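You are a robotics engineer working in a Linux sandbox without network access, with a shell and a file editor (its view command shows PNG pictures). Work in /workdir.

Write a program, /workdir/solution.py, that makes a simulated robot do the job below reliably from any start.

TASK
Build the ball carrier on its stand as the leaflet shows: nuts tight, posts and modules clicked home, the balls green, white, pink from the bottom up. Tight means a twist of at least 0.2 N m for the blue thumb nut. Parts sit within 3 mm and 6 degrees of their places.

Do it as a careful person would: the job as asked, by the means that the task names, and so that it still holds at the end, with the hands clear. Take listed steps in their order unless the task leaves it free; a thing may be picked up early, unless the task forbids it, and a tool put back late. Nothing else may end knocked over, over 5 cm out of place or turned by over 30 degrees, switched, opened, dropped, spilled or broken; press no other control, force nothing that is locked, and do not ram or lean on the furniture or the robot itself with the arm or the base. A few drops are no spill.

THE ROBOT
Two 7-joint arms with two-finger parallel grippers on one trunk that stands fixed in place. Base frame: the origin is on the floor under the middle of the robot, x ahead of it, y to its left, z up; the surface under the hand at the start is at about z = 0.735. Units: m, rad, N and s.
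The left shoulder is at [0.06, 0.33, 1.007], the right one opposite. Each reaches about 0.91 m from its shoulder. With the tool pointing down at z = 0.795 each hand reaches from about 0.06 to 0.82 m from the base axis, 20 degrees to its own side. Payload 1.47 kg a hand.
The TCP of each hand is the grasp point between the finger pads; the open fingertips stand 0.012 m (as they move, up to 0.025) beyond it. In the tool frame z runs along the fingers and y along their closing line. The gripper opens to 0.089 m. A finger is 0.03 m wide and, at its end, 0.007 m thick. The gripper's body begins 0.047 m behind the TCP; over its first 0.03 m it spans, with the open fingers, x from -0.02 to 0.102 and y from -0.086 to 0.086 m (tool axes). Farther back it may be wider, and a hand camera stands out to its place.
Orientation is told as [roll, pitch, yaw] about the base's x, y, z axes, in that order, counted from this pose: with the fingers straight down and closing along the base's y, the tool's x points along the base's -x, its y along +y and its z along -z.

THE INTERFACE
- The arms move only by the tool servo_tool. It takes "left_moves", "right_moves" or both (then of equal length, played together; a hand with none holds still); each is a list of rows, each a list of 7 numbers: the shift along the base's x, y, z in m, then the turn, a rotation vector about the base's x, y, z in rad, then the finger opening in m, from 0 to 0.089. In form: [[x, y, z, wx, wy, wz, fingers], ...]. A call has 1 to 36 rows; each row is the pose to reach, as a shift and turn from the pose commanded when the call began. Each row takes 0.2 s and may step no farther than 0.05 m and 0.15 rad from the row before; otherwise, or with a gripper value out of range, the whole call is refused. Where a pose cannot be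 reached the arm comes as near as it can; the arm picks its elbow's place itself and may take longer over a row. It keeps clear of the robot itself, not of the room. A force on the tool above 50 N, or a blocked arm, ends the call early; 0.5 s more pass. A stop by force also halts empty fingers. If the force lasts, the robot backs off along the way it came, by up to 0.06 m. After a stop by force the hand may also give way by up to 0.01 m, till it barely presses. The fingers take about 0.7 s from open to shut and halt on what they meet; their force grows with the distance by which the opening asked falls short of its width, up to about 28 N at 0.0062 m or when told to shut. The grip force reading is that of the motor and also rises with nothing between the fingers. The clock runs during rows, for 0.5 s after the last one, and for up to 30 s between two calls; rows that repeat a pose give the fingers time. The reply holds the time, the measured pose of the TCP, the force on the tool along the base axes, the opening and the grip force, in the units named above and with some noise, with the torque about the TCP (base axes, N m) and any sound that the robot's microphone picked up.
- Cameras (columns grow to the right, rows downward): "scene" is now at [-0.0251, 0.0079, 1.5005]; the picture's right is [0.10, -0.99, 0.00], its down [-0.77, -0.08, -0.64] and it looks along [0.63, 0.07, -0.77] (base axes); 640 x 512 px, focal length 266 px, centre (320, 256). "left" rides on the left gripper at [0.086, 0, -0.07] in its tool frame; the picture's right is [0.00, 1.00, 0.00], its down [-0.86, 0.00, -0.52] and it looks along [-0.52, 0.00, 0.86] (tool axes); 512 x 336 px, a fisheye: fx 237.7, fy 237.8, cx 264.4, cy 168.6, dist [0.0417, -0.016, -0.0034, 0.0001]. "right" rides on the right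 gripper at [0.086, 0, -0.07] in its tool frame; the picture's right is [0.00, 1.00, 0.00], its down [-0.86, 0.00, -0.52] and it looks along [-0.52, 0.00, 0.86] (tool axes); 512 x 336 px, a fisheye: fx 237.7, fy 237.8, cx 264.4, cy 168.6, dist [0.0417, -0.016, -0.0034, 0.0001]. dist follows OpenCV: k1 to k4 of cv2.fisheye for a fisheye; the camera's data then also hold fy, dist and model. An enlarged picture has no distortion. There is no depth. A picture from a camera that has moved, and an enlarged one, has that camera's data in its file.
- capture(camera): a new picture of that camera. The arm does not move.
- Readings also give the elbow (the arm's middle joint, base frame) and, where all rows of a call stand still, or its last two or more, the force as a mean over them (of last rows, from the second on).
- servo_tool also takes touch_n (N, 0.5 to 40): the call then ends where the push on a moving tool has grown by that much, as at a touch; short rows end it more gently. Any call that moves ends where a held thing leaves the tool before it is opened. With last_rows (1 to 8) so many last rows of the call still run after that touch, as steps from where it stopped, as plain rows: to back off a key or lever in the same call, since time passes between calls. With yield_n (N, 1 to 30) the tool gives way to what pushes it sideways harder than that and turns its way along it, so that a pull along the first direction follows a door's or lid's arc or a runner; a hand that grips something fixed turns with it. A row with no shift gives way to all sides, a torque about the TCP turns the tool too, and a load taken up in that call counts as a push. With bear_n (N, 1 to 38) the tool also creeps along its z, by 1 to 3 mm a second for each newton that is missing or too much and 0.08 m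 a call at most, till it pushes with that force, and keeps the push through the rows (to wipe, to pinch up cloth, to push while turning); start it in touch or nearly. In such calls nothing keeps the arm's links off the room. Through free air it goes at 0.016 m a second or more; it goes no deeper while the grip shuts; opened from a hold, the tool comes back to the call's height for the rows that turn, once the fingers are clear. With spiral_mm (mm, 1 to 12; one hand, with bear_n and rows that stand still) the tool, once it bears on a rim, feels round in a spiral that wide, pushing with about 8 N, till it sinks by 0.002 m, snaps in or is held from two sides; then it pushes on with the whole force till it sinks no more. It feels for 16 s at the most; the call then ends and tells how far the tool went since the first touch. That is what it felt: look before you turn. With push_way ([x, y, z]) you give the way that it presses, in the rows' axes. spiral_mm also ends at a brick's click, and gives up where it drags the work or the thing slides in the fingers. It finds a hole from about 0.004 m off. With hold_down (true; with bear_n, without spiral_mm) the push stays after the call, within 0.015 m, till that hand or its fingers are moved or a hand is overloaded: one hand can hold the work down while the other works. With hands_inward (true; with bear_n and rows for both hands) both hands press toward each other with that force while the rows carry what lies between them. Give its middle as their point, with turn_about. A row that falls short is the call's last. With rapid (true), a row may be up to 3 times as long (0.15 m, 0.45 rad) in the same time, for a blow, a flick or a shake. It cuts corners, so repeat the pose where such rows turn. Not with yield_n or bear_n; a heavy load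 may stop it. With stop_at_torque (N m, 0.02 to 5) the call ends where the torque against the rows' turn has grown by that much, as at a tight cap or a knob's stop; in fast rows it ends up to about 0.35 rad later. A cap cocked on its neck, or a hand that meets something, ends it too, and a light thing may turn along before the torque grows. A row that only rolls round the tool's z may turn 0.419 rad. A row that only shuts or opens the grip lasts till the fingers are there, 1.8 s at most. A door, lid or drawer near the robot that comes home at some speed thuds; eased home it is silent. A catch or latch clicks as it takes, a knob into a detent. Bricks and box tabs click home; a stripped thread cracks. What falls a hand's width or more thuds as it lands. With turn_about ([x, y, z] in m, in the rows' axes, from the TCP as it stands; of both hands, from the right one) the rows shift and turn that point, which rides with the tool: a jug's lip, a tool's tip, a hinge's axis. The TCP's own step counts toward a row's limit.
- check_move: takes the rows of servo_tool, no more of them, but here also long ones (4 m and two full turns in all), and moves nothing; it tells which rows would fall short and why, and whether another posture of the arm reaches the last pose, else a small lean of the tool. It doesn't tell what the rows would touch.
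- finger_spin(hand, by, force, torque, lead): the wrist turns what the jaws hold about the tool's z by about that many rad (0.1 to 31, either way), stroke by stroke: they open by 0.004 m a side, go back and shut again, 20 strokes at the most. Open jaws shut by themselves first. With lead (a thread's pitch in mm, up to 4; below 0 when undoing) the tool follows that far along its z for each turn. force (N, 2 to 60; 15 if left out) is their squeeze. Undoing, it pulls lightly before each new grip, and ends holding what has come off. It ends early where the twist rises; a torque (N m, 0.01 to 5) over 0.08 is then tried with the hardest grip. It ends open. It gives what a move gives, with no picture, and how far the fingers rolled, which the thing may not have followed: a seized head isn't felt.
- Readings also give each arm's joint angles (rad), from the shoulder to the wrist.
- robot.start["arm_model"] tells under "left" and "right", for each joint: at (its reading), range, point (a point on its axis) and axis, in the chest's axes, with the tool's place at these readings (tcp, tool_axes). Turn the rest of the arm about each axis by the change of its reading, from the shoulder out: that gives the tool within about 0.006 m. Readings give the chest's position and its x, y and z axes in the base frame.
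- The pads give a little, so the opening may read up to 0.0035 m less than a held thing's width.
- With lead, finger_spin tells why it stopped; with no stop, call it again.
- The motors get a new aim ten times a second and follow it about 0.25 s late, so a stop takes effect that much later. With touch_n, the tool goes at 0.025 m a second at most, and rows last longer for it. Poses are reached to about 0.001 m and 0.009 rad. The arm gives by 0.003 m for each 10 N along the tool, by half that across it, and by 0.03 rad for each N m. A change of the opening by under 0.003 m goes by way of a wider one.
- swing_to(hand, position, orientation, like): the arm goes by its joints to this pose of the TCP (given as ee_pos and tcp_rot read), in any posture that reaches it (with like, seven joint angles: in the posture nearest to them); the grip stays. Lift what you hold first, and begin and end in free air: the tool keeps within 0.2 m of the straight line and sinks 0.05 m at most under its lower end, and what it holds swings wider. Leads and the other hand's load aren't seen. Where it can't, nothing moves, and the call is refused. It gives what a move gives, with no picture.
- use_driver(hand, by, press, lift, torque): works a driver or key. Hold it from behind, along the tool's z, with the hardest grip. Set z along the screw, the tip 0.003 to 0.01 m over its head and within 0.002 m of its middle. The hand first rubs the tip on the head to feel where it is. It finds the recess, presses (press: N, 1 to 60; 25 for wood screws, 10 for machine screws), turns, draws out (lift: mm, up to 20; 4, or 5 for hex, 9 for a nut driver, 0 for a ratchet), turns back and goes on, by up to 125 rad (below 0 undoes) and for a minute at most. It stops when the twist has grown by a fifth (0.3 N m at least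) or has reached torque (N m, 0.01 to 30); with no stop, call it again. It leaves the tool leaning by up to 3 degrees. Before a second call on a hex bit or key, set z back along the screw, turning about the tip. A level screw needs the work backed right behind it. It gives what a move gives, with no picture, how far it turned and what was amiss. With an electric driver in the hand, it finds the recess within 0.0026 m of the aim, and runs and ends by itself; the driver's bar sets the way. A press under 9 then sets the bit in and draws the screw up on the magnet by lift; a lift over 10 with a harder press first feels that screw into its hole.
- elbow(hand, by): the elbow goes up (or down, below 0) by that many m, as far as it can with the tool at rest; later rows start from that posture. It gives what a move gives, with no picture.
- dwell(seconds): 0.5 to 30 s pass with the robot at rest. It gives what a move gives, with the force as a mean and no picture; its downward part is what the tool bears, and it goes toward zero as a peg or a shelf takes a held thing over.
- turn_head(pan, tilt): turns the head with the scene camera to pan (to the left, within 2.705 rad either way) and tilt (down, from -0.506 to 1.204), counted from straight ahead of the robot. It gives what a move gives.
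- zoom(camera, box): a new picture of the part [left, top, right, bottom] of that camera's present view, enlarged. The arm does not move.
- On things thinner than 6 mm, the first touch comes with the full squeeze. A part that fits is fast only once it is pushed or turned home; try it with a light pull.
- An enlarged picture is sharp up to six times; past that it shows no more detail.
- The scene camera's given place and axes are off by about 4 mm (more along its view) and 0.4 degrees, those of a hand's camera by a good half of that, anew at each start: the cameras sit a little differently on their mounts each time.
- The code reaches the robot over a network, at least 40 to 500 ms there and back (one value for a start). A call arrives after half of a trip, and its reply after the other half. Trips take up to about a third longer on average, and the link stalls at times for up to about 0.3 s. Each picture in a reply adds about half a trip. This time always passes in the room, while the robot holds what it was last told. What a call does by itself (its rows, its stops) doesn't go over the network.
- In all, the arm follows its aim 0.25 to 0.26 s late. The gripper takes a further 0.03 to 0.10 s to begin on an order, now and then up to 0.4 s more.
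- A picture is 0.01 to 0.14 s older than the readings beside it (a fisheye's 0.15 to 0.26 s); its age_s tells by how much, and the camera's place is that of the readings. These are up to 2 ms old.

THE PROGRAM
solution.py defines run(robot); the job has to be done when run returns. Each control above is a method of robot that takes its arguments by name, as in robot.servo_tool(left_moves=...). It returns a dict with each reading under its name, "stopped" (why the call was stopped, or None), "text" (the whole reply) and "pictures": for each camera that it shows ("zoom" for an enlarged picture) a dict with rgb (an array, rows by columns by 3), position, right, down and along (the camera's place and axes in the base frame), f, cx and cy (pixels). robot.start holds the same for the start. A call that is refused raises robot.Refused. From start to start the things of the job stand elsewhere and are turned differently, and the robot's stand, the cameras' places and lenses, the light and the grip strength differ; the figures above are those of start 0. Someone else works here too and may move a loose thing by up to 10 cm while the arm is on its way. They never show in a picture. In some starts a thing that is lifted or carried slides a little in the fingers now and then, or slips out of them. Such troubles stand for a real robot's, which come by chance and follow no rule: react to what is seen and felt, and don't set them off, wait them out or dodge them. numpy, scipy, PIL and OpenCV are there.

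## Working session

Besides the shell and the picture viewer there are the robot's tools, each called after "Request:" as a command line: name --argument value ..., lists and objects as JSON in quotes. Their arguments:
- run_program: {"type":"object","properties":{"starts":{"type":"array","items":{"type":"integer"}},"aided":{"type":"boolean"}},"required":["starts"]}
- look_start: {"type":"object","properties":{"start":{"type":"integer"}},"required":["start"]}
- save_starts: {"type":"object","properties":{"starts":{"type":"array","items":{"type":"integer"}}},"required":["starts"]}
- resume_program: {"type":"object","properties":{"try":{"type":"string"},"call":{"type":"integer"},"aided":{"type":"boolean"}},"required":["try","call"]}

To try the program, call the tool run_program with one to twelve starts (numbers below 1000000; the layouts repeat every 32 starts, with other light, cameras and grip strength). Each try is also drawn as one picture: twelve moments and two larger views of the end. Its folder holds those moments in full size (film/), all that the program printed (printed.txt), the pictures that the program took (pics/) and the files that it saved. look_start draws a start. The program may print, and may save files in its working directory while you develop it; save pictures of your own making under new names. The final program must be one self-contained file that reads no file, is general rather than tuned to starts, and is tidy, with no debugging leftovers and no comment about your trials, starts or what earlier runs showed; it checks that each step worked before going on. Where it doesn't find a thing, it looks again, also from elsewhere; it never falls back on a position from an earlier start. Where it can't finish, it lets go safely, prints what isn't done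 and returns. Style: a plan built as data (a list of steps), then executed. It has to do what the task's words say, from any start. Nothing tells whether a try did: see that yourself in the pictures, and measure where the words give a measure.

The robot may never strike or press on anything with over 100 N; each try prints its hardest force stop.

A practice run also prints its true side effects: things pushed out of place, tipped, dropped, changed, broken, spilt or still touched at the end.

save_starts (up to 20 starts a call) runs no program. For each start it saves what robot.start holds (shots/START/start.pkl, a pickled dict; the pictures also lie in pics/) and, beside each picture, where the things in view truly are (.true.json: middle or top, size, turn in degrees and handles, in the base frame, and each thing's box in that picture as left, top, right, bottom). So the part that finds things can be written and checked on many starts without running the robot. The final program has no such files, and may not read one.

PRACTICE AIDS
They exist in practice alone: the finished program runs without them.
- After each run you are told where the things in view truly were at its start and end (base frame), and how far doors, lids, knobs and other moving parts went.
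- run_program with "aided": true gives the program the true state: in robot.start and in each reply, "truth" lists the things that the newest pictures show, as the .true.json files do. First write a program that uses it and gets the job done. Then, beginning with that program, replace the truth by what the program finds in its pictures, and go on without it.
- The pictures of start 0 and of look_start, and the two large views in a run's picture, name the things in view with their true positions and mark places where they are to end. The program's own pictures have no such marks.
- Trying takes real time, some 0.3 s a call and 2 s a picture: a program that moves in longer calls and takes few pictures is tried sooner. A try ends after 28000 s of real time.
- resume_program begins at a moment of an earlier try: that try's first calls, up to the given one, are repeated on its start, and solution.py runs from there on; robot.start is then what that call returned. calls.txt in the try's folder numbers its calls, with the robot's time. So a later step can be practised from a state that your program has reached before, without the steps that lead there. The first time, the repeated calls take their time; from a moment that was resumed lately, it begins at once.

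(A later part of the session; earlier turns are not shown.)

```bash
cd /workdir; cat src/80_handling.py src/20_parts.py
```

```text
# ---------------------------------------------------------------- handling

SQUEEZE = 0.02                                           # how far short of a part's width the jaws aim
KEPT = (MM, 0.5 * MM, 0.1 * MM, 0.003, 0.003, 0.01)      # how far off a held part may be, tool axes
SLID = (3 * MM, 0.5 * MM, 3 * MM, 0.02, 0.1, 0.02)       # the same for one that has slid
STEADY = (3 * MM, 3 * MM, 1e-5, 1e-5, 1e-5, 0.01)        # how far off the carrier may be, base axes
SEATED = 3 * MM                                          # a part that stops no higher is down
ENGAGED = 8.6 * MM                                       # a nut that stops no higher has its stud in it
THREAD_PITCH = 1.25                                      # mm
TIGHT = 0.35                                             # N m, the twist that is asked for
TIGHT_ENOUGH = 0.24                                      # N m, where the fingers can give no more
# Where a part is offered, try after try: mm from its place along the tool's x and y.
PROBES = ((0, 0), (0, 0), (1.2, 0), (-1.2, 0), (0, 0), (0, 1), (0, -1), (0, 0), (2.4, 0), (-2.4, 0), (1, 1), (-1, -1))


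@dataclass
class Hold:
    """A part in a hand."""
    arm: Arm
    thing: Thing
    pose: np.ndarray        # in the tool's frame
    width: float
    origin: np.ndarray      # where it stood, clear of what overhung it
    way_up: list            # the tool's poses that lift it from there; none once it is up

    @property
    def load(self):
        return self.thing.shape, self.pose

    @property
    def frame(self):
        return self.arm.tool @ self.pose

    @property
    def gripped(self):
        return abs(self.arm.width - self.width) < 3 * MM

    def tool_for(self, frame):
        return frame @ inverse(self.pose)

    def aim_for(self, point):
        """The aim that brings the part's foot to a point without turning the tool."""
        arm = self.arm
        return moved(arm.aim, point - arm.aim[:3, 3] - arm.tool[:3, :3] @ self.pose[:3, 3])

    def height(self, place):
        """How far the part stands above a place."""
        return (apply(self.frame, self.thing.shape.middle) - apply(place, self.thing.shape.middle))[2]

    def check(self):
        if not self.gripped:
            raise Trouble(f"the {self.thing.name} has left the hand")


class Handler:
    """Takes parts, carries them and lets them go."""

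    def __init__(self, link, world, mover, lookout):
        self.link, self.world, self.mover, self.lookout = link, world, mover, lookout
        self.hold = None

    def grip(self, move):
        """Look at a part from close by and close the jaws on it."""
        arm, thing = move.arm, move.thing
        arm.opening = move.opening
        self.mover.travel(arm, backed(thing.frame @ move.pick.tool, LOOK_BACK))
        if not self.lookout.inspect(arm, thing):
            thing.state = "lost"
            raise Trouble(f"the {thing.name} is not where it was")
        tool = thing.frame @ move.pick.tool
        cloud = around(self.world.cloud(thing), thing.middle)
        shift = way_out(thing, cloud)[0]
        cost, opening = pick_cost(arm, thing, move.pick, cloud, shift)
        if cost > move.cost + 4 or length(turn_between(arm.tool, tool)) > 0.3:
            raise Trouble(f"the {thing.name} lies otherwise than was planned for")
        arm.opening = opening
        between = apply(inverse(tool), thing.skin)
        reach = tip_reach(opening) - between[np.abs(between[:, 0]) < 0.02, 2].min()
        start, before = backed(tool, LOOK_BACK), backed(tool, min(LOOK_BACK, reach + 8 * MM))
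        if (arm.follow(glide(arm.aim, start, 0.02) + glide(start, before, 0.015), still=1)
                or arm.slide(tool, 0.005, still=1, touch_n=4)) and length(arm.tool[:3, 3] - tool[:3, 3]) > 2.5 * MM:
            raise Trouble(f"a finger met something on its way to the {thing.name}")
        arm.set_fingers(move.pick.width - SQUEEZE)
        log("closed", arm.width / MM, move.pick.width / MM, arm.reading("finger_force"), (arm.tool[:3, 3] - tool[:3, 3]) / MM, "elbow", (arm.reading("elbow") - arm.posture(arm.tool).elbow) / MM)
        if not -4.5 * MM < arm.width - move.pick.width < 2 * MM:
            raise Trouble(f"the jaws did not close on the {thing.name}")
        in_hand, symmetry = inverse(arm.tool) @ thing.frame, move.pick.tool @ inverse(move.place.tool)
        in_hand[1, 3] = inverse(move.pick.tool)[1, 3]
        corners = [UP * SKIM, shift + UP * SKIM] * int(shift.any()) + [shift + UP * LIFT]
        way_up = resampled([arm.aim] + [moved(arm.aim, corner) for corner in corners], 0.008)
        self.hold = Hold(arm, thing, in_hand @ symmetry, arm.width, moved(thing.frame, shift) @ symmetry, way_up)
        thing.state = "held"
        return self.hold

    def carry(self, hold, tool):
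        """Take a part somewhere, and see there how it sits in the hand."""
        arm = hold.arm
        way = hold.way_up + self.mover.way(arm, [arm.aim, *hold.way_up][-1], tool, hold.load)
        hold.way_up = []
        self.mover.lead(arm, way)
        self.review(hold)

    def review(self, hold):
        """See how a part sits in the hand."""
        arm, shape, others = hold.arm, hold.thing.shape, self.world.others()
        hold.check()
        if hold.thing.name in BALLS:
            return
        skin = apply(hold.frame, shape.skin)
        views = [arm.look(near(skin, arm.tool[:3, 3], 0.075), 16)]
        if hold.thing.name == "post":
            views.append(arm.look(skin[shape.skin[:, 2] < 0.075], 8))
        kept, share = fit(views, shape, hold.frame, KEPT, others, (2, 1.2, 1.2), arm.tool[:3, :3])
        slid, slid_share = fit(views, shape, hold.frame, SLID, others, (6, 4, 3, 2, 1.2, 1.2), arm.tool[:3, :3])
        log("review", hold.frame, "kept", share, kept, "slid", slid_share, slid, arm.width / MM)
        if max(share, slid_share) > 0.25:
            hold.pose = inverse(arm.tool) @ (kept if share > 0.6 * slid_share else slid)

    def let_go(self, hold, frame, state):
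        """Open the jaws as far as there is room for, and draw the hand back."""
        arm, cloud = hold.arm, around(self.world.cloud(), frame[:3, 3])
        hold.thing.frame, hold.thing.state, self.hold = frame, state, None
        openings = [min(hold.width + MM + spare, OPEN) for spare in (LET_GO, 0.012, 0.018)]
        roomy = [opening for opening in openings
                 if all(clearance(arm, backed(arm.aim, back), opening, cloud, enough=6 * MM) > 5 * MM for back in (0, 0.025, 0.05))]
        arm.set_fingers(max(arm.width, openings[0], *roomy))
        arm.slide(backed(arm.aim, LOOK_BACK), 0.012, still=1)

    def offer(self, hold, place, height, probe=(0, 0)):
        """Bring a part upright over a place, and down to that height. Gives the place as it is aimed at."""
        arm = hold.arm
        aimed = moved(place, arm.tool[:3, :2] @ np.multiply(probe, MM) * [1, 1, 0])
        level = max(height, hold.height(place))
        arm.slide(hold.tool_for(moved(aimed, UP * level)), 0.015, still=1)
        arm.slide(hold.aim_for(aimed[:3, 3] + UP * height), 0.005, still=1, touch_n=3)
        log("above", hold.frame, aimed)
        return aimed

    def lower(self, hold, place, height, touch=3):
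        """Go straight down till the part is at that height above a place, or touches. Gives its height."""
        arm = hold.arm
        drop = hold.height(place) - height
        arm.slide(moved(arm.aim, -UP * drop), max(drop / 35, 1.2 * MM), touch_n=touch)
        log("lowered", hold.height(place) / MM, hold.frame, arm.reading("contact_force"), arm.reading("moment"))
        hold.check()
        return hold.height(place)

    def lift_off(self, hold, place, height):
        """Draw a part straight up to that height above a place."""
        hold.arm.slide(moved(hold.arm.aim, UP * max(0, height - hold.height(place))), 0.005)

    def feel(self, hold, push):
        """Rub a part round in a small spiral on what it has met, till it sinks in."""
        hold.arm.follow([hold.arm.aim] * 6, bear_n=push, push_way=[0, 0, -1], spiral_mm=3)
        log("pressed", hold.frame, hold.arm.reading("contact_force"))
        hold.check()

    def put_down(self, hold, frame):
        """Set a part down on the bench or in its holder."""
        thing = hold.thing
        plugged = thing.name == "post" and tilt_of(frame) < 0.1
        for probe in PROBES if plugged else PROBES[:1]:
            self.carry(hold, hold.tool_for(moved(frame, UP * LIFT)))
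            self.offer(hold, frame, 13 * MM, probe)
            if self.lower(hold, frame, -4 * MM) > 2 * SEATED and plugged:
                self.feel(hold, 2)
                self.lower(hold, frame, -4 * MM)
            if hold.height(frame) < 2 * SEATED or not plugged:
                break
            self.lift_off(hold, frame, 0.02)
        unsure = thing.astray and not plugged or hold.height(frame) > 2 * SEATED
        thing.examined = False
        self.let_go(hold, frame, "lost" if unsure else "loose")

    def stations(self, hold, berth):
        """Poses from which a hand that holds a part may measure the base round its berth."""
        arm, cloud = hold.arm, around(self.world.cloud(), berth.frame[:3, 3])
        hover = hold.tool_for(moved(berth.frame, UP * berth.hover))
        long = hold.thing.shape.radius > 0.1
        shifts = [(0, -0.075), (0, 0.075)] if long else [(-0.04, 0), (-0.02, -0.045), (-0.02, 0.045)]

        def cost(tool):
            return strain(arm, [tool]) + crowding(clearance(arm, tool, arm.width, cloud, hold.load) - 0.012)

        beside = [min((moved(hover, hover[:3, :2] @ shift * [1, 1, 0] + UP * rise) for rise in (0, 0.015, 0.03)), key=cost)
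                  for shift in shifts]
        beside = sorted(beside, key=lambda tool: round(cost(tool), 0))
        beside = beside[:1] + [tool for tool in beside[1:] if cost(tool) < 20]
        return beside if long else [hover] + [tool for tool in beside if cost(tool) < 20]

    def sight(self, hold, base, berth):
        """Carry a part to its berth, and measure the base from there with the same hand."""
        views, best = [], (0, base.frame)
        for tool in self.stations(hold, berth):
            self.carry(hold, tool)
            view = hold.arm.look(near(base.skin, berth.frame[:3, 3], 0.085), 12)
            view.jaws.append((hold.thing.shape, hold.frame))
            views.append(view)
            others = self.world.others(base)
            frame, share = fit(views, base.shape, base.frame, STEADY, others, (4, 3, 2, 1.2, 1.2))
            if share < 0.68:
                shifted = fit(views, base.shape, locate(view, base.name, base.frame, 0.018, 0.08, others)[0], LYING, others)
                frame, share = shifted if shifted[1] > share + 0.12 else (frame, share)
            log("sight", base.name, share, frame, base.frame)
            best = max(best, (share + 0.06 * len(views), frame), key=lambda one: one[0])
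            if best[0] > 0.66:
                break
        if best[0] < 0.55:
            raise Trouble(f"the {base.name} could not be measured")
        change = best[1] @ inverse(base.frame)
        for thing in self.world.things:
            if thing is base or thing.state == base.state == "built":
                thing.frame = squared(change @ thing.frame)
        if len(views) > 1:
            self.carry(hold, hold.tool_for(moved(change @ berth.frame, UP * berth.hover)))

    def mount(self, hold, step):
        """Bring a held part to its place on the carrier and join it there."""
        arm, entry = hold.arm, step.entry * MM
        for attempt, probe in enumerate(PROBES):
            self.sight(hold, self.world.one(step.base), step.berth(self.world))
            place = step.target(self.world)
            if step.joint == "thread" and tilt_of(POINTING_DOWN @ hold.pose[:3, :3]) > 0.06:
                raise Trouble(f"the {step.part} sits askew in the hand")
            self.offer(hold, place, entry + 4 * MM, probe)
            if getattr(self, step.joint)(hold, step, place, attempt):
                return
            sagged = hold.height(place) - entry
            if 1.5 * MM < sagged < 8 * MM:
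                hold.pose = inverse(arm.tool) @ moved(hold.frame, -UP * sagged)
            self.lift_off(hold, place, entry + 14 * MM)
        raise Trouble(f"the {step.part} did not go home")

    def leave(self, hold, step):
        """Let go of a part that is joined. One that has neither snapped nor come tight must be seen at its place."""
        log("seated", hold.frame, step.target(self.world))
        hold.thing.step = step
        self.let_go(hold, step.target(self.world), "built")
        if not step.fastened and not self.lookout.confirm(hold.arm, hold.thing, step):
            hold.thing.state = "lost"
            raise Trouble(f"the {step.part} is not at its place")

    def rest(self, hold, step, place, attempt):
        """Lower a part till it lies on the one below, feeling its way onto the pegs."""
        if self.lower(hold, place, -3 * MM) > SEATED:
            self.feel(hold, step.push)
        return hold.height(place) < 1.5 * SEATED

    def fall(self, hold, step, place, attempt):
        """Lower a part as far as the hand can go with it."""
        goal = step.release * MM
        limit = (step.entry - 1) * MM if step.part == "wheelset" else goal + SEATED
        if self.lower(hold, place, goal) > limit and attempt % 2 and step.part != "wheelset":
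            self.feel(hold, step.push)
            self.lower(hold, place, min(goal, hold.height(place)))
        return hold.height(place) < limit

    def click(self, hold, step, place, attempt):
        """Push a part down, each time harder, till it is heard to snap."""
        clicks, entered = self.link.clicks, (step.entry - 2) * MM
        if self.lower(hold, place, -4 * MM) > entered and self.link.clicks <= clicks and attempt % 2:
            self.feel(hold, step.push)
        for force in (7, 12):
            if self.link.clicks <= clicks and hold.height(place) < entered:
                self.lower(hold, place, -(2 + 0.6 * force) * MM, force)
        return self.link.clicks > clicks

    def thread(self, hold, step, place, attempt):
        """Set a nut on its stud and spin it down."""
        if self.lower(hold, place, 0) > ENGAGED:
            self.feel(hold, step.push)
            self.lift_off(hold, hold.frame, 2 * MM)
            if self.lower(hold, place, 0) > ENGAGED:
                return False
        self.review(hold)
        if hold.height(place) > ENGAGED + MM or tilt_of(hold.frame) > 0.08:
            return False
        self.tighten(hold, place)
        return True

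    def tighten(self, hold, place):
        """Spin a nut that has its stud in it till it is tight."""
        arm = hold.arm
        for _ in range(8):
            text = self.link.call("finger_spin", hand=arm.side, by=13, force=15, torque=TIGHT, lead=THREAD_PITCH)["text"]
            arm.aim, arm.opening = arm.tool, arm.width
            log("spun", hold.height(place) / MM, hold.frame, arm.reading("contact_force"), arm.width / MM)
            stalled = [float(torque) for torque in re.findall(r"at about (\d+\.\d+) N m", text)]
            if "rose to the torque" in text or max(stalled, default=0) >= TIGHT_ENOUGH:
                if hold.height(place) < 1.5 * SEATED:
                    return
                break
            if arm.width < hold.width:
                break
            centre = [*place[:2, 3], arm.aim[2, 3] + max(0, -hold.height(place))]
            arm.slide(pose(centre, rotation=tool_axes(yaw_and_lean(arm.aim)[0])), still=1)
        self.let_go(hold, hold.frame, "lost")
        raise Trouble("the nut did not come tight")

    def press(self, thing, arm, tool):
        """Push on a part with the closed fingertips, each time harder, till it is heard to snap."""
        clicks, above = self.link.clicks, moved(tool, UP * 0.02)
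        arm.set_fingers(0)
        self.mover.travel(arm, above)
        for force in (3, 7, 12):
            met = arm.slide(moved(tool, -UP * (4 + 0.6 * force) * MM), 1.2 * MM, touch_n=force)
            log("press", thing.name, force, (arm.tool[:3, 3] - tool[:3, 3]) / MM)
            if self.link.clicks > clicks:
                break
        if not met and self.link.clicks <= clicks:
            thing.state = "lost"
        arm.slide(above, 0.005)

    def recover(self):
        """After a trouble: put back what is held, and get the hands clear."""
        hold = self.hold
        if hold and hold.way_up:
            self.let_go(hold, hold.thing.frame, "loose")
        elif hold and hold.gripped:
            self.lift_off(hold, hold.frame, LIFT)
            self.put_down(hold, hold.origin)
        elif hold:
            hold.thing.frame, hold.thing.state, self.hold = hold.frame, "lost", None
        for arm in self.mover.arms:
            if not arm.parked:
                arm.set_fingers(max(arm.opening, arm.width + LET_GO))
                arm.slide(raised(arm, backed(arm.aim, 0.04), 0), 0.012)

    def abandon(self):
        """Lower a part that could not be put back till it touches something, and leave it there."""
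        hold = self.hold
        if hold:
            drop = lowest(hold.thing.shape, hold.frame) + 2 * MM
            hold.arm.slide(moved(hold.arm.aim, -UP * drop), 0.005, touch_n=3)
            self.let_go(hold, hold.frame, "lost")
# ------------------------------------------------------------------- parts
# Measures are in mm. Each frame has its origin under the part's middle; on the
# carrier, x runs from the bumper to the tail.

BOTH = (-1, 1)
SQUARE = [(x, y) for y in (26, -26) for x in (-26, 26)]      # the rack's posts, the far ones first
RACK_X = -20
STUDS_X = (-70, 70)
AXLES_X = (-110, 110)
HOLDER_X = (-69, -23, 23, 69)
BALLS = ("green ball", "white ball", "pink ball")


def ring_frame(colour, hole):
    return Shape([rod(colour, (0, 0, 5), 64.4, 10, bore=55)]
                 + [rod(colour, (x, y, 5), 18.5, 10, bore=hole) for x, y in SQUARE])


def ball(colour):
    return Shape([rod(colour, (0, 0, 26), 52, 52, rim=26)])


def module_marks(x, y, sockets):
    """The seam above a module's base plate, and the two sockets under it."""
    return ([block("shade", (side * x / 2, 0, 7.6), (0.8, y - 6, 0), degrees=(0, side * 90, 0)) for side in BOTH]
            + [block("shade", (0, side * y / 2, 7.6), (x - 6, 0.8, 0), degrees=(-side * 90, 0, 0)) for side in BOTH]
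            + [rod("shade", (0, side * sockets, 0), 6.4, 0, "-z") for side in BOTH])


def post(x=0, z=0):
    return [rod("", (x, 0, z - 4.5), 8, 10), rod("cream", (x, 0, z + 35), 15.6, 70),
            rod("cream", (x, 0, z + 111), 12.1, 82), rod("cream", (x, 0, z + 163.5), 7.4, 23, rim=1.5)]


SHAPES = {
    "chassis": Shape(
        [block("purple", (-136, 0, 11), (12, 54, 17), 2, 2), block("dark", (0, 0, 2), (164, 38, 4)),
         rod("not dark", (30.5, 0, 4), 13, 0)]
        + [block("dark", (0, side * 23, 12), (260, 8, 24)) for side in BOTH]
        + [rod("dark", (x, 0, 11), 14, 22) for x in STUDS_X]
        + [rod("not dark", (x, 0, 33.8), 7.8, 23.6, rim=0.8) for x in STUDS_X], 3.5),
    "wheelset": Shape(
        [rod("cream", (0, 0, 27.5), 14, 34, "y"), rod("", (0, 0, 27.5), 6, 116, "y")]
        + [rod("dark", (0, side * 48, 27.5), diameter, width, "y")
           for side in BOTH for diameter, width in ((55.6, 12), (51, 18.4))], 3),
    "deck": Shape(
        [block("grey", (0, 0, 5), (260, 54, 10), 4), block("grey", (RACK_X, 0, 5), (70, 70, 10), 4),
         block("", (0, 0, 1), (264, 50, 2))]        # hides the foot of each end, which lies in shade
        + [rod("dark", (x, side * 20, 10), 5.5, 0)
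           for x in (-100, -90, -80, -70, -60, 60, 70, 80, 90) for side in BOTH]
        + [rod("dark", (RACK_X + x, y, 10), 9, 0) for x, y in SQUARE]
        + [rod("dark", (x, 0, 10), 9.3, 0) for x in STUDS_X]
        + [rod("dark", (x, side * y, 12.1), 6, 8.2, rim=1.5)
           for x, y in ((-116, 8), (38, 16), (110, 12)) for side in BOTH], 3.5),
    "nut": Shape([rod("blue", (0, 0, 8.8), 26.2, 9.2, rim=0.3), rod("", (0, 0, 2.1), 15, 4.2),
                  rod("brass", (0, 0, 13.7), 12.15, 0), rod("not blue", (0, 0, 0), 8.8, 0, "-z")], 1.2),
    "headlamp": Shape([block("red", (0, 0, 18.8), (21.8, 29.7, 22.4), 2, 2), block("red", (0, 0, 3.8), (21.8, 29.7, 7.6), 1, 1),
                       rod("not red", (-14, 0, 18.9), 20.7, 6, "x"), rod("", (-18, 0, 18.9), 17.4, 2, "x")]
                      + module_marks(21.8, 29.7, 8), 1.6),
    "motor": Shape(
        [rod("white", (0, -7.3, 22.2), 23.8, 31.4, "y"), rod("brass", (0, 18.2, 22.2), 24.6, 19.6, "y"),
         rod("orange", (0, 47.3, 22.2), 23, 13.6, "y", rim=0.5), rod("", (0, 34, 22.2), 4, 14, "y"),
         rod("dark", (0, -25.3, 22.2), 20, 4.6, "y"), block("dark", (0, 0, 3.8), (23, 39, 7.6), 1, 1),
         block("", (0, 0, 10), (17, 35, 7))], 2),
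    "battery": Shape([block("yellow", (0, 0, 12), (34, 52, 24), 1.5, 1.5)]
                     + [rod("yellow", (0, side * 12, 25), 6, 10, rim=2) for side in BOTH] + module_marks(34, 52, 16), 2),
    "receiver": Shape([block("pale", (0, 0, 11), (34, 48, 22), 1.5, 1.5),
                       block("teal", (0, 0, 22), (24, 16, 0))] + module_marks(34, 48, 12), 2),
    "post": Shape(post(), 2),
    "teal frame": ring_frame("teal", 13.4),
    "purple frame": ring_frame("purple", 8.2),
    "green ball": ball("green"),
    "white ball": ball("white"),
    "pink ball": ball("pink"),
    "cross": Shape([rod("orange", (0, 0, 12), 17.7, 24, rim=2)]
                   + [rod("orange", (x, y, 3), 17.6, 6, bore=8.3) for x, y in SQUARE]
                   + [block("orange", (0, 0, 3), (65, 17.6, 6), degrees=UP * side * 45) for side in BOTH]),
    "stand": Shape([block("wood", (0, 0, 2), (151, 64.4, 4)), block("wood", (0, 0, 11), (110, 57.6, 22)),
                    rod("not wood", (-30, 0, 26.4), 6.6, 8.8, rim=1),
                    rod("not wood", (30, 0, 26.4), 13.2, 8.8, rim=1)]
                   + [rod("not wood", (a * 67, b * 20.2, 5), 7.1, 0) for a in BOTH for b in BOTH], 3),
    "post holder": Shape([block("wood", (0, 0, 7.5), (189.6, 32.3, 15))], 3),
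    "ball tray": Shape([block("wood", (0, 0, 2), (230, 46, 4))]
                       + [rod("wood", (x, 0, 6), 34, 4, bore=27) for x in (-82, 0, 82)], 4),
    "wheel tray": Shape([block("wood", (0, 0, 2), (159.7, 123.7, 4))]
                        + [block("wood", (x, side * 50, 6), (5, 22, 4))
                           for x in (-63, -25, 25, 63) for side in BOTH], 4),
    "gear": Shape([rod("purple", (0, 0, 5), 62, 10), rod("purple", (0, 0, 13), 22, 26)], 3),
    "leaflet": Shape([block("white", (76, 0, 131), (2, 420, 300), degrees=(0, 30, 0)),
                      block("", (112, 0, 60), (80, 410, 120))], 8),
}

SHAPES["full post holder"] = Shape(
    SHAPES["post holder"].solids + [solid for x in HOLDER_X for solid in post(x, 15)], 4)
LENS = solid_skin(rod("", (-16, 0, 18.9), 19, 4, "x"), 1.5 * MM)      # of the headlamp
LOOKS = {"post holder": "full post holder"}      # things that are best known by what they hold

# How often a thing looks the same in a full turn; 0 for one that is round.
FOLDS = {"chassis": 1, "deck": 1, "headlamp": 1, "motor": 1, "stand": 1, "leaflet": 1,
         "wheelset": 2, "battery": 2, "receiver": 2, "post holder": 2, "full post holder": 2,
         "ball tray": 2, "wheel tray": 2, "teal frame": 4, "purple frame": 4, "cross": 4}


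# How a part that has fallen may lie, as turns from upright in degrees; the others stay upright.
UPRIGHT, FLIPPED, ON_SIDE, ON_END = (0, 0, 0), (180, 0, 0), (0, 90, 0), (90, 0, 0)
RESTS = {
    "nut": (UPRIGHT, ON_SIDE, FLIPPED),
    "headlamp": (UPRIGHT, ON_SIDE, (0, -90, 0), ON_END, (-90, 0, 0), FLIPPED),
    "motor": (UPRIGHT, ON_SIDE, (0, -90, 0)),
    "battery": (UPRIGHT, ON_SIDE, ON_END, FLIPPED),
    "receiver": (UPRIGHT, ON_SIDE, ON_END, FLIPPED),
    "post": (ON_SIDE, (0, 70, 0), (0, 110, 0), (0, 40, 0)),
}


@lru_cache(maxsize=None)
def resting(name, rest):
    """The pose of a thing that lies in that way with its middle over the origin."""
    shape, axes = SHAPES[name], turn(np.radians(rest))
    return pose([*-(axes @ shape.middle)[:2], -(shape.skin @ axes[2]).min()], rotation=axes)


def straightened(name, frame):
    """The plainest of the poses at which a thing looks as it does at this one."""
    middle = SHAPES[name].middle
    if name in BALLS:
        return pose(apply(frame, middle) - middle)
    if name == "wheelset":
        return turned(frame, middle, frame[:3, 1] * np.arctan2(frame[2, 0], frame[2, 2]))
    if name not in FOLDS:
        return turned(frame, middle, frame[:3, 2] * np.arctan2(frame[2, 1], frame[2, 0]))
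    return frame


def folds_of(name, frame):
    """How often a thing at that pose looks the same in a full turn about the vertical."""
    return FOLDS.get(name, 0) if abs(frame[2, 2]) > 0.9 else 1


@dataclass(frozen=True)
class Grip:
    """Where the jaws take a part; measures are in mm in its frame, angles in degrees."""
    middle: tuple           # of the contact
    width: float
    depth: float            # of the fingertips beyond the middle
    floor: float            # no corner of a finger goes lower
    yaws: tuple             # of the tool; at 0 the jaws close along y
    rolls: tuple = (0,)     # about an axis round which the contact is the same
    play: float = 9         # how far the jaws may be off the middle, sideways


ALONG_Y, ALONG_X, ANY_WAY = (0, 180), (90, 270), tuple(range(0, 360, 15))
GRIPS = {
    "chassis": [Grip((x, 0, 14), 54, depth, 3, ALONG_Y) for depth in (10, 3) for x in (-5, -25, 15)],
    "wheelset": [Grip((0, 0, 27.5), 14, 5.5, 14, ALONG_X, (0, -15, 15, -30, 30, -45, 45))],
    "deck": [Grip((x, 0, 6.5), width, 5, 1.3, ALONG_Y) for x, width in ((-1, 70), (-22, 70), (35, 54))],
    "nut": [Grip((0, 0, 7.4), 26, 4.4, 2.5, ANY_WAY)],
    "headlamp": [Grip((0, 0, 18), 29.7, 12, 4, ALONG_Y), Grip((-4.05, 0, 18), 29.9, 10, 4, ALONG_X)],
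    "motor": [Grip((0, 3, 22), 24, 10, 10, ALONG_X)]
    + [Grip((0, y, 22), 24, 4.5, 12, ALONG_X, (0, -14, 14, -28, 28)) for y in (3, -14, 20, 38)]
    + [Grip((0, 13.25, 22.2), 81.7, 7, 5, ALONG_Y)],
    "battery": [Grip((0, 0, 14), 52, 10, 3, ALONG_Y), Grip((0, 0, 14), 34, 10, 3, ALONG_X)],
    "receiver": [Grip((0, 0, 13), 48, 9, 3, ALONG_Y), Grip((0, 0, 13), 34, 9, 3, ALONG_X)],
    "post": [Grip((0, 0, z), width, 20, 0, ANY_WAY) for z, width in ((130, 12), (95, 12), (52, 15.6))],
    "cross": [Grip((0, 0, 16), 17.7, 8, 7.5, ANY_WAY)],
    **{f"{colour} frame": [Grip((0, 0, 6.5), 64.4, 5, 1.3, ALONG_Y + ALONG_X, play=1)]
       for colour in ("teal", "purple")},
    **{name: [Grip((0, 0, 26), 52, depth, 3, ANY_WAY, (0, -18, 18)) for depth in (8, 4)] for name in BALLS},
}
```

```bash
cd /workdir; cat src/70_eyes.py src/35_search.py
```

```text
# ------------------------------------------------------------------ looking

WORK_AREA = np.array([[0.24, -0.5], [0.92, 0.66]])
FIXTURES = ("post holder", "ball tray", "wheel tray")
SWING_Z = 1.1                                # the tool is above all things, even if it dips
SURE = 0.55                                  # a search's score that leaves no doubt
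PROPPED = (1, 1, 6 * MM, 0.04, 0.04, 1)      # the freedom of a thing that may lie on a tray
MEASURED = (2 * MM, 2 * MM, 0.3 * MM, 0.01, 0.01, 0.03)     # the same for one whose pose is known well
CARRYING_STEP = 0.016                        # of a row, with a part in the hand
# The share of its edges that a part shows from close by if it stands upright.
LEAST_SHARE = {"chassis": 0.35, "nut": 0.6, "headlamp": 0.68, "motor": 0.55, "battery": 0.72, "receiver": 0.65}


class Mover:
    """Takes the hands from place to place, one at a time and clear of all that is known."""

    def __init__(self, link, world):
        self.link, self.world = link, world
        self.arms = [Arm(link, side) for side in ("left", "right")]

    def travel(self, arm, goal):
        """Take an empty hand somewhere, with the other one out of the way."""
        for other in self.arms:
            if other is not arm:
                self.park(other)
        if arm.parked or arm.twisted:
            self.swing(arm, raised(arm, goal, SWING_Z))
        arm.parked = False
        self.lead(arm, self.way(arm, arm.aim, goal))

    def way(self, arm, start, goal, load=None):
        path = route(arm, start, goal, arm.roll, max(arm.opening, arm.width), self.world.cloud(), load)
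        if path is None:
            raise Trouble("no clear way for the hand")
        return resampled([start] + path, CARRYING_STEP if load else 0.035)

    def lead(self, arm, way):
        stop = arm.follow(way, still=1)
        if stop and (stop != "out of reach" or length(arm.tool[:3, 3] - way[-1][:3, 3]) > 0.01):
            raise Trouble(stop)

    def swing(self, arm, goal):
        """Take an empty hand up above all things, and there into a fresh posture."""
        if arm.aim[2, 3] < SWING_Z - 0.01:
            top = raised(arm, arm.aim, SWING_Z)
            path = route(arm, arm.aim, top, arm.roll, arm.width, self.world.cloud())
            arm.follow(resampled([arm.aim] + (path or [backed(arm.aim, LOOK_BACK), top]), 0.035))
        return arm.tool[2, 3] > SWING_Z - 0.02 and arm.swing(goal)

    def park(self, arm):
        """Take an arm out of the way and out of the head's view."""
        goal = pose([0.27, arm.sign * 0.54, SWING_Z], rotation=tool_axes(arm.sign * 2.6))
        if not arm.parked and not self.swing(arm, goal):
            self.lead(arm, self.way(arm, arm.aim, goal))
        arm.parked = True

    def vantage(self, arms, point, distance, yaws=np.arange(0, 360, 30), unlike=None):
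        """A hand and its pose for a look at the point; the yaws count from the arm's bearing.

        The look is steep; or, given earlier views, slanting, open and from another side than they.
        """
        ray, cloud = np.array([-0.375, 0, 0.927]), around(self.world.cloud(), point)
        options = []
        for farther, lean, yaw, arm in product((1, 1.3), (0, 20, -20, 40, -40), yaws, arms):
            axes = tool_axes(arm.bearing(point) + np.radians(yaw)) @ turn([0, np.radians(lean), 0])
            tool = pose(point - axes @ (CAMERA[:3, 3] + farther * distance * ray), rotation=axes)
            options.append(((lean / 25) ** 2 + 10 * (farther - 1) + strain(arm, [tool]) + 0.3 * arm.parked, arm, tool))
        eyes = np.array([apply(tool, CAMERA[:3, 3]) for _, _, tool in options])
        sights = unit(eyes - point)
        costs = np.array([cost for cost, _, _ in options]) + 10 * np.abs((1 if unlike is None else 0.9) - sights[:, 2])
        if unlike is not None:
            costs += 6 * sum((shape.struck(frame, point + 0.015 * sights, sights) >= 0 for shape, frame in self.world.others()), 0)
            costs += sum(8 * np.maximum(0, 1 - length(sights - unit(view.eye - point)) / 0.7) for view in unlike)
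        for index in np.argsort(costs):
            _, arm, tool = options[index]
            if costs[index] < np.inf and clearance(arm, tool, OPEN, cloud) > MARGIN and tool[2, 3] > CRUISE_Z:
                return arm, tool
        return None, None


class Lookout:
    """Keeps the world up to date by the head's camera and the hands'."""

    def __init__(self, link, world, mover):
        self.link, self.world, self.mover = link, world, mover
        self.mount = np.eye(4)
        self.lens = self.view = self.before = None

    def overview(self):
        """The whole work area from the head, with the arms out of the way."""
        for arm in self.mover.arms:
            self.mover.park(arm)
        if self.lens is None:
            self.link.call("turn_head", pan=0.08, tilt=0.9)
            self.lens = self.link.call("capture", camera="scene")["pictures"]["scene"]
        corners = View(self.lens).project(np.array([[x, y, TABLE_Z] for x, y in product(*WORK_AREA.T)]))
        (left, top), (right, bottom) = corners.min(0).astype(int), corners.max(0).astype(int)
        width = int(0.56 * (right - left))
        top = (top + bottom) // 2 - int(0.45 * width)
        tiles = [self.link.call("zoom", camera="scene", box=[int(x), int(top), int(x + width), int(top + 0.8 * width)])
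                 for x in (left, right - width)]
        self.view = View(stitched(*(tile["pictures"]["zoom"] for tile in tiles)), self.mount)
        return self.view

    def peek(self, arms, point, distance, radius, **options):
        """A hand's view of a patch of the bench, or None if no hand gets there."""
        arm, tool = self.mover.vantage(arms, point, distance, **options)
        if arm is None:
            return None
        arm.opening = OPEN
        self.mover.travel(arm, tool)
        return arm.look(point + radius * np.array([[1, 0, 0], [-1, 0, 0], [0, 1, 0], [0, -1, 0]]))

    def spots(self, view, name, centre, half_spans, least=SURE, itself=None, rests=(UPRIGHT,)):
        """Poses of a thing of that name in a view, at places that no other is known to fill."""
        found = search(view, name, centre, half_spans, self.world.others(itself), rests=rests)
        return [frame for frame, score in found if score > least and self.world.vacant(name, frame, itself)]

    def sweep(self, first):
        """Views by the hands of patches all over the work area, from one point outward."""
        patches = [np.array([x, y, TABLE_Z]) for x in (0.72, 0.42) for y in (-0.27, 0.05, 0.4)]
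        for patch in sorted([first * [1, 1, 0] + UP * TABLE_Z, *patches], key=lambda patch: length(patch - first)):
            view = self.peek(self.mover.arms, patch, 0.34, 0.22)
            if view:
                yield view, patch

    def seek(self, name, least=SURE):
        """The pose of a thing that stands upright: looked for from the head, then by the hands."""
        centre, half_spans = WORK_AREA.mean(0), np.ptp(WORK_AREA, axis=0) / 2
        for frame in self.spots(self.view, name, centre, half_spans, least):
            return frame
        hints = self.spots(self.view, name, centre, half_spans, 0.35) + [pose([*centre, TABLE_Z])]
        for view, patch in self.sweep(hints[0][:3, 3]):
            for frame in self.spots(view, name, patch, (0.22, 0.22)):
                return frame
        raise Trouble(f"the {name} is nowhere to be seen")

    def survey(self):
        """Find the fixtures and all the parts, and set the cameras right. Tells that it is through."""
        world, view = self.world, self.overview()
        world.things.clear()
        world.things.append(Thing("stand", self.seek("stand"), "fixed"))
        for aside in (0.01, 0.8):
            guess = pose(world.one("stand").frame[:3, 3] + [0.145, aside, 0])
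            frame = locate(view, "leaflet", guess, 0.09, 0.15)[0]
            world.things.append(Thing("leaflet", locate(view, "leaflet", frame, 0.02, 0.04)[0], "fixed"))
        for name in FIXTURES:
            world.things.append(Thing(name, self.seek(name, least=0.47), "fixed"))
        world.things += [Thing("post", frame) for frame in world.sockets()]
        unseen = [step.part for step in PLAN if step.part != "post"] + ["gear"]
        for name in sorted(unseen, key=lambda name: name == "white ball"):
            for frame in self.spots(view, name, WORK_AREA.mean(0), np.ptp(WORK_AREA, axis=0) / 2)[:1]:
                world.things.append(Thing(name, frame, "fixed" if name == "gear" else "loose"))
                unseen.remove(name)
        if "deck" in unseen:
            world.things.append(Thing("deck", self.seek("deck")))
            unseen.remove("deck")
        for arm in self.mover.arms[::-1]:
            self.calibrate_hand(arm)
        self.calibrate_head()
        for name in unseen:
            if name != "gear":
                world.things.append(Thing(name, self.seek(name)))
        return True

    def calibrate_hand(self, arm):
        """Measure how a hand's camera sits and tints, by looking at both ends of the deck from two sides."""
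        deck = self.world.one("deck")
        for _ in range(3):
            views = [self.peek([arm], apply(deck.frame, [x, 0, 0.01]), 0.19, 0.085, yaws=yaws)
                     for x, yaws in ((-0.06, (90, 60)), (0.06, (90, 60)), (0.06, (270, 240)), (-0.06, (270, 240)))]
            views = [view for view in views if view]
            if len(views) > 2:
                arm.bench, others = np.median([view.bench_colour() for view in views], 0), self.world.others(deck)
                for view in views:
                    view.bench = arm.bench
                start = locate(views[0], "deck", deck.frame, 0.025, 0.05, others)[0]
                mount, frame, share = calibrate(views, deck.shape, start, others)
                log("calibrated", arm.side, len(views), share, mount[:3, 3] / MM, np.degrees(turn_between(np.eye(4), mount)), frame)
                if share > 0.6:
                    arm.mount = mount
                    return
            self.refresh()
        raise Trouble("a hand's camera could not be set right")

    def calibrate_head(self):
        """Correct the head's camera, and all that it found, by what the hands see of the fixtures."""
        eye, axes = self.view.eye, self.view.frame[:3, :3]
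        rows, offsets, measured = [], [], {}
        for thing in map(self.world.one, ("wheel tray", "stand", "post holder")):
            view = self.peek(self.mover.arms, thing.middle, 0.2 if thing.name == "stand" else 0.3, thing.shape.radius + 0.02)
            if view is None:
                continue
            frame, share, guess = max(((*locate(view, thing.name, guess, 0.025, 0.04, self.world.others(thing)), guess)
                                       for guess in both_ways(thing.name, thing.frame)), key=lambda tried: tried[1])
            log("fixture", thing.name, share, frame, thing.frame)
            if share > 0.4:
                thing.frame, measured[thing] = guess, frame
                for end in (thing.shape.low, thing.shape.high):
                    seen, true = apply(thing.frame, end), apply(frame, end)
                    for normal in np.linalg.svd([seen - eye])[2][1:]:
                        rows.append(np.hstack([normal @ axes, np.cross(seen - eye, normal) @ axes]))
                        offsets.append((true - seen) @ normal)
        if self.world.one("stand") not in measured:
            raise Trouble("the stand could not be measured")
        step = robust_step(np.array(rows), np.array(offsets), 0.1, 0.03, [4 * MM] * 3 + [0.007] * 3, np.zeros(6))
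        change = self.view.frame @ pose(step[:3], rotation=turn(step[3:])) @ inverse(self.view.frame)
        self.mount = self.mount @ pose(step[:3], rotation=turn(step[3:]))
        self.view.remount(self.mount)
        for thing in self.world.things:
            ray = apply(change, thing.middle) - self.view.eye
            shift = self.view.eye + ray * (thing.middle[2] - self.view.eye[2]) / ray[2] - thing.middle
            thing.frame = measured.get(thing, moved(thing.frame, shift, UP * yaw_of(change)))
        for post, frame in zip(self.world.named("post"), self.world.sockets()):
            post.frame = frame

    def refresh(self):
        """Check from the head that the loose parts lie where they were; look for those that are lost."""
        view = self.overview()
        for thing in self.world.things:
            if thing.state == "loose" and thing.name != "post" and not thing.astray or thing.name == "gear":
                if locate(view, thing.name, thing.frame, 5 * MM, 0.04, self.world.others(thing))[1] < 0.45:
                    for frame in self.spots(view, thing.name, thing.middle, (0.16, 0.16), SURE, thing)[:1]:
                        if length(apply(frame, thing.shape.middle) - thing.middle) > 0.012:
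                            log("moved", thing.name, thing.frame, frame)
                            thing.frame, thing.examined = frame, False
        for thing in self.world.things:
            if thing.state == "lost":
                self.find(thing)
        self.before = view

    def find(self, thing):
        """Look for a part that has fallen or was moved, till it has been measured from close by."""
        tried = []
        for point in self.leads(thing):
            if all(length(point - other) > 0.035 for other in tried):
                tried.append(point)
                frame = self.examine(thing, point)
                if frame is not None and length(apply(frame, thing.shape.middle) - point) > 0.035:
                    frame = self.examine(thing, apply(frame, thing.shape.middle), frame)
                if frame is not None:
                    thing.frame, thing.state, thing.examined = frame, "loose", True
                    log("found", thing.name, thing.frame, thing.astray)
                    return
        raise Trouble(f"the {thing.name} is nowhere to be seen")

    def leads(self, thing):
        """Points near which a lost part may lie, the likeliest first."""
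        cloud, last = self.world.cloud(), thing.middle
        for ray in changes(self.view, self.before or self.view, thing.shape, WORK_AREA):
            for height in (0.015, 0.07, 0.15, 0.24):
                point = self.view.eye + ray * (TABLE_Z + height - self.view.eye[2]) / ray[2]
                if height < 0.02 or length(cloud - point).min() < 0.03:
                    yield point
        for frame in self.spots(self.view, thing.name, WORK_AREA.mean(0), np.ptp(WORK_AREA, axis=0) / 2, 0.45, thing)[:2]:
            yield apply(frame, thing.shape.middle)
        below = near(cloud[cloud[:, 2] < last[2]], last, 0.02)
        yield np.array([*last[:2], below[:, 2].max(initial=TABLE_Z) + 0.015])
        for view, patch in self.sweep(last):
            for frame in self.spots(view, thing.name, patch, (0.22, 0.22), 0.4, thing, RESTS.get(thing.name, [UPRIGHT])[:4])[:2]:
                yield apply(frame, thing.shape.middle)

    def examine(self, thing, point, guess=None):
        """The pose of a part that lies near a point in any way, from three sides; or None."""
        name, shape, views = thing.name, thing.shape, []
        span = shape.radius + 0.05
        for _ in range(3):
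            view = self.peek(self.mover.arms, point, 0.16 + 0.7 * shape.radius, span, unlike=views)
            views += [view] if view else []
        cloud = self.world.cloud(thing)

        def possible(frame):
            height = lowest(shape, frame)
            return (height > -4 * MM and min(height, shape.gap(frame, cloud, 0.01)) < 7 * MM
                    and self.world.vacant(name, frame, thing))

        guesses = [thing.frame if guess is None else guess] + sketches(views, name, point, span)
        frame, share = reconstruct(views, name, guesses, self.world.others(thing), possible)
        log("examine", name, point / MM, len(views), share, frame, keep(views, name, point, self.world))
        if share < min(0.52, LEAST_SHARE.get(name, 1) + 0.08) or len(views) < 2:
            return None
        frame = straightened(name, facing(views, name, frame))
        for rest in RESTS.get(name, [UPRIGHT]) if lowest(shape, frame) < 3 * MM else ():
            lying = resting(name, rest)
            error = np.cross(frame[:3, :3] @ lying[2, :3], UP)
            if frame[2, :3] @ lying[2, :3] > 0 and length(error) < min(0.1, 4 * MM / shape.radius):
                frame = turned(frame, shape.middle, error)
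                frame = fit(views, shape, moved(frame, -UP * lowest(shape, frame)), LYING, self.world.others(thing))[0]
        return frame

    def inspect(self, arm, thing):
        """Measure a loose thing from close by. Tells whether it is there."""
        view = arm.look(apply(thing.frame, thing.shape.hull), 22)
        others = self.world.others(thing)
        if thing.examined:
            frame, share = locate(view, thing.name, thing.frame, 4 * MM, 0, others, MEASURED)
        elif thing.name == "post":
            frame, share = locate(view, "post", thing.frame, 4 * MM, 0, others, (1, 1, MM, 0.02, 0.02, 1e-5))
        elif thing.shape.radius > 0.1:
            frame, share = locate(view, thing.name, thing.frame, 7 * MM, 0.03, others)
        else:
            found = search(view, thing.name, thing.middle, (thing.shape.radius + 0.02,) * 2, others, 2, False)
            frame, share = found[0] if found else (thing.frame, 0)
            frame = facing([view], thing.name, frame)
            if any(tray.shape.gap(tray.frame, apply(frame, thing.shape.skin), MM) < MM
                   for tray in map(self.world.one, FIXTURES)):
                frame, share = fit([view], thing.shape, frame, PROPPED if thing.name in FOLDS else PROPPED[:3] + (1e-5,) * 3,
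                                   others, (4, 3, 2, 1.5, 1.2, 1.2))
        log("inspect", thing.name, share, frame, thing.frame)
        there = share > (0.33 if thing.examined else LEAST_SHARE.get(thing.name, 0.5))
        if there:
            off = yaw_of(frame) - yaw_of(thing.frame)
            same = off - wrap(off, 2 * np.pi / FOLDS[thing.name]) if thing.name in FOLDS else off
            thing.frame = frame if thing.examined else frame @ pose(yaw=-same)
        return there

    def confirm(self, arm, thing, step):
        """Whether a part that a hand has just left is seen at its place on the carrier."""
        shape, place, others = thing.shape, thing.frame, self.world.others(thing)
        view = arm.look(near(thing.skin, place[:3, 3], 0.085), 22)
        if thing.name in BALLS:
            cap = thing.skin[length(thing.skin - thing.middle - 0.026 * unit(UP + unit(view.eye - thing.middle))) < 0.014]
            colour = np.full(len(cap), shape.solids[0].colour)
            log("verify", view.sample(colour, cap).mean(), place, place)
            if view.sample(colour, cap).mean() > 0.4:
                return True
        else:
            frame, share = fit([view], shape, place, MEASURED, others, (4, 3, 2, 1.2, 1.2))
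            log("verify", share, frame, place)
            if share > 0.48 and step.fits(facing([view], thing.name, frame), place):
                return True
        frame = self.examine(thing, thing.middle)
        return frame is not None and step.fits(frame, place)
def stitched(left, right):
    """One picture from two overlapping enlargements of the same view."""
    offset = left["cx"] - right["cx"]
    height, width = left["rgb"].shape[:2]
    rgb = cv2.warpAffine(right["rgb"].astype(np.float32), np.float32([[1, 0, offset], [0, 1, 0]]),
                         (int(width + offset), height), flags=cv2.INTER_CUBIC)
    overlap = slice(int(offset) + 2, width)
    rgb *= left["rgb"][:, overlap].mean() / rgb[:, overlap].mean()
    seam = int(width + offset) // 2
    rgb[:, :seam] = left["rgb"][:, :seam]
    return dict(left, rgb=np.clip(rgb, 0, 255))


def level_grid(centre, half_spans, grain):
    xs, ys = (np.arange(-int(half / grain), int(half / grain) + 1) * grain for half in half_spans)
    return centre + np.stack(np.meshgrid(xs, ys, [0.0], indexing="ij"), -1)[:, :, 0]


def stencils(view, shape, frame, grain):
    """For each colour, where a shape shows it and where it should end, on the level of its middle."""
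    patch = level_grid(apply(frame, shape.middle), [1.3 * shape.radius + 4 * grain] * 2, grain)
    rays = unit(patch - view.eye).reshape(-1, 3)
    struck = shape.struck(frame, np.broadcast_to(view.eye, rays.shape), rays).reshape(patch.shape[:2])
    insides = {colour: (struck >= 0) & (shape.solid_colours[struck] == colour)
               for colour in set(shape.solid_colours) if colour and not colour.startswith("not ")}
    rims = {colour: (cv2.dilate(inside.astype(np.uint8), np.ones((7, 7))) > 0) & (struck < 0)
            for colour, inside in insides.items()}
    inner, outer = (max(1, sum(mask.sum() for mask in masks.values())) for masks in (insides, rims))
    return {colour: (insides[colour] / inner - 0.8 * rims[colour] / outer).astype(np.float32)
            for colour in insides}


def grain_of(shape):
    return float(np.clip(shape.radius / 14, 2 * MM, 8 * MM))


def yaw_pitch(shape):
    return np.pi / (8 if shape.radius < 0.06 else 20)


def peaks(view, name, centre, half_spans, count, rest=UPRIGHT, heeded=None):
    """Rough poses, best first and with scores, of a thing that rests on the centre's level.

    heeded tells of points which of them are to be looked at.
    """
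    shape, lying = SHAPES[name], resting(name, rest)
    grain, folds = grain_of(shape), folds_of(name, lying)
    middle = apply(lying, shape.middle)
    grid = level_grid(centre + middle, half_spans, grain)
    open_to_view = view.shows(grid) & (heeded(grid) if heeded else True)
    yaws = np.arange(0, 2 * np.pi / folds, yaw_pitch(shape)) if folds else [0.0]
    fields, scores = {}, []
    for yaw in yaws:
        total = np.zeros(grid.shape[:2], np.float32)
        for colour, stencil in stencils(view, shape, pose(centre, yaw) @ lying, grain).items():
            if colour not in fields:
                fields[colour] = view.sample(np.full(len(grid), colour), grid, 1) * open_to_view
            total += cv2.filter2D(fields[colour], -1, stencil, borderType=cv2.BORDER_CONSTANT)
        scores.append(total)
    best_yaw, scores = np.argmax(scores, 0), np.max(scores, 0)
    cells = np.argwhere((scores >= cv2.dilate(scores, np.ones((11, 11)))) & (scores > 0.12))
    return [(pose(grid[cell] - middle, yaws[best_yaw[cell]]) @ lying, float(scores[cell]))
            for cell in sorted(map(tuple, cells), key=lambda cell: -scores[cell])[:count]]


def both_ways(name, frame):
    """A pose, and the same turned end for end where that looks different."""
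    ways = (0, np.pi) if folds_of(name, frame) == 1 else (0,)
    return [turned(frame, SHAPES[name].middle, UP * yaw) for yaw in ways]


def search(view, name, centre, half_spans, others=(), count=5, bounded=True, rests=(UPRIGHT,)):
    """The likeliest poses of a thing on an area of the bench, best first, with scores from 0 to 1.

    A bounded search leaves out what lies beyond the bench top's edges.
    """
    def heeded(grid):
        return ~view.covered(grid, others) & (view.over_bench(grid - UP * shape.middle[2]) if bounded else True)

    shape, found = SHAPES[name], []
    for rest in rests:
        for peak, score in peaks(view, name, np.array([*centre[:2], TABLE_Z]), half_spans, count, rest, heeded):
            frame, share = max((locate(view, LOOKS.get(name, name), guess, 4 * grain_of(shape), yaw_pitch(shape), others)
                                for guess in both_ways(name, peak)), key=lambda tried: tried[1])
            found.append((frame, float(np.sqrt(share * score))))
    return sorted(found, key=lambda one: -one[1])


def locate(view, name, guess, shift, angle, others=(), freedom=LYING):
    """The pose of a thing that lies within that shift and angle of a guess, and how well it fits."""
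    shape = SHAPES[name]
    guess = match(view, shape, guess, shift, angle * spread(1, 1, 5) if folds_of(name, guess) else [0], others)
    reach = max(view.pixel_size(guess[:3, 3]) / MM, 0.8)
    return fit([view], shape, guess, freedom, others, np.array([3.5, 2.2, 1.5, 1.5]) * reach)


def facing(views, name, frame):
    """A part's pose; a headlamp's is turned round if its glittering lens shows on the other side."""
    def glitter(view, frame):
        lens = apply(frame, LENS)
        rays = unit(view.eye - lens)
        seen = (SHAPES[name].struck(frame, lens + 3 * MM * rays, rays) < 0) & view.shows(lens)
        return (view.sample(np.full(len(lens), "chrome"), lens) - 0.25) @ seen

    ways = [frame, frame @ pose(yaw=np.pi)]
    return max(ways, key=lambda way: sum(glitter(view, way) for view in views)) if name == "headlamp" else frame


FREE = (0.02, 0.02, 0.02, 0.5, 0.5, 0.5)        # the freedom of a thing that may lie in any way


def sketches(views, name, point, span):
    """Rough poses, best first, of a thing that lies near a point in any way."""
    shape, found = SHAPES[name], []
    grain, floor = grain_of(shape), max(point[2] - 0.04, TABLE_Z)
    for view, rest, level in product(views, RESTS.get(name, [UPRIGHT]), (floor, floor + 0.04)):
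        for peak, _ in peaks(view, name, np.array([*point[:2], level]), (span, span), 2, rest):
            ray = view.eye - apply(peak, shape.middle)
            shifts = np.arange(max(-0.03, TABLE_Z - level), 0.03, 0.7 * grain)[:, None] * ray / ray[2]
            for frame in both_ways(name, peak):
                scores = sum(contrast(each, shape, frame, shifts, (), 1.2 * grain) for each in views)
                found.append((scores.max(), rest, moved(frame, shifts[scores.argmax()])))
    kept = []
    for _, rest, frame in sorted(found, key=lambda one: -one[0]):
        alike = [other for other_rest, other in kept if other_rest == rest]
        if len(alike) < 5 and all(length(apply(frame, shape.hull) - apply(other, shape.hull)).max() > 2 * grain
                                  for other in alike):
            kept.append((rest, frame))
    return [frame for _, frame in kept]


def reconstruct(views, name, guesses, others, possible):
    """The pose, in all six degrees, that best explains several views; with its share of agreeing edges."""
    shape = SHAPES[name]
    reaches = [*np.array([2.5, 1.8, 1.2]) * grain_of(shape) / MM, 2, 1.2, 1.2]

    def refined(guess):
        frame = fit(views, shape, guess, FREE, (), reaches[:3])[0]
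        frame, share = fit(views, shape, frame, FREE, others, reaches[2:])
        edges = sum(len(outline(view, shape, frame, others)[0]) for view in views)
        return edges * (share - 0.4) if possible(frame) else -np.inf, frame, share

    tried = sorted(map(refined, guesses), key=lambda one: -one[0])
    for angle in (0.4, 0.2) if name not in BALLS else ():
        tried += [refined(turned(frame, shape.middle, turn(UP * yaw) @ [angle, 0, 0]))
                  for _, frame, _ in tried[:2] for yaw in np.arange(4) * np.pi / 2 + yaw_of(frame)]
        tried.sort(key=lambda one: -one[0])
    return tried[0][1:] if tried and tried[0][0] > 0 else (None, 0.0)


def changes(view, before, shape, area):
    """Rays from the eye to where a view shows a shape's colours and an earlier one did not."""
    grid = level_grid(np.array([*area.mean(0), TABLE_Z]), np.ptp(area, axis=0) / 2 + 0.05, 3 * MM)
    change = np.log(view.rgb / before.rgb)
    view.fields["new", 0] = np.clip((np.abs(change - np.median(change, (0, 1))).max(-1) - 0.07) / 0.1, 0, 1)
    colours = {str(colour) for colour in shape.solid_colours if colour and not colour.startswith("not ")}
    sampled = {colour: view.sample(np.full(len(grid), colour), grid) for colour in [*colours, "new"]}
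    fresh = sampled.pop("new") * np.max([*sampled.values()], 0) * view.shows(grid)
    fresh = cv2.GaussianBlur(fresh, (0, 0), shape.radius / (8 * MM))
    cells = np.argwhere((fresh >= cv2.dilate(fresh, np.ones((21, 21)))) & (fresh > max(0.02, 0.3 * fresh.max())))
    return [grid[cell] - view.eye for cell in sorted(map(tuple, cells), key=lambda cell: -fresh[cell])[:2]]
```

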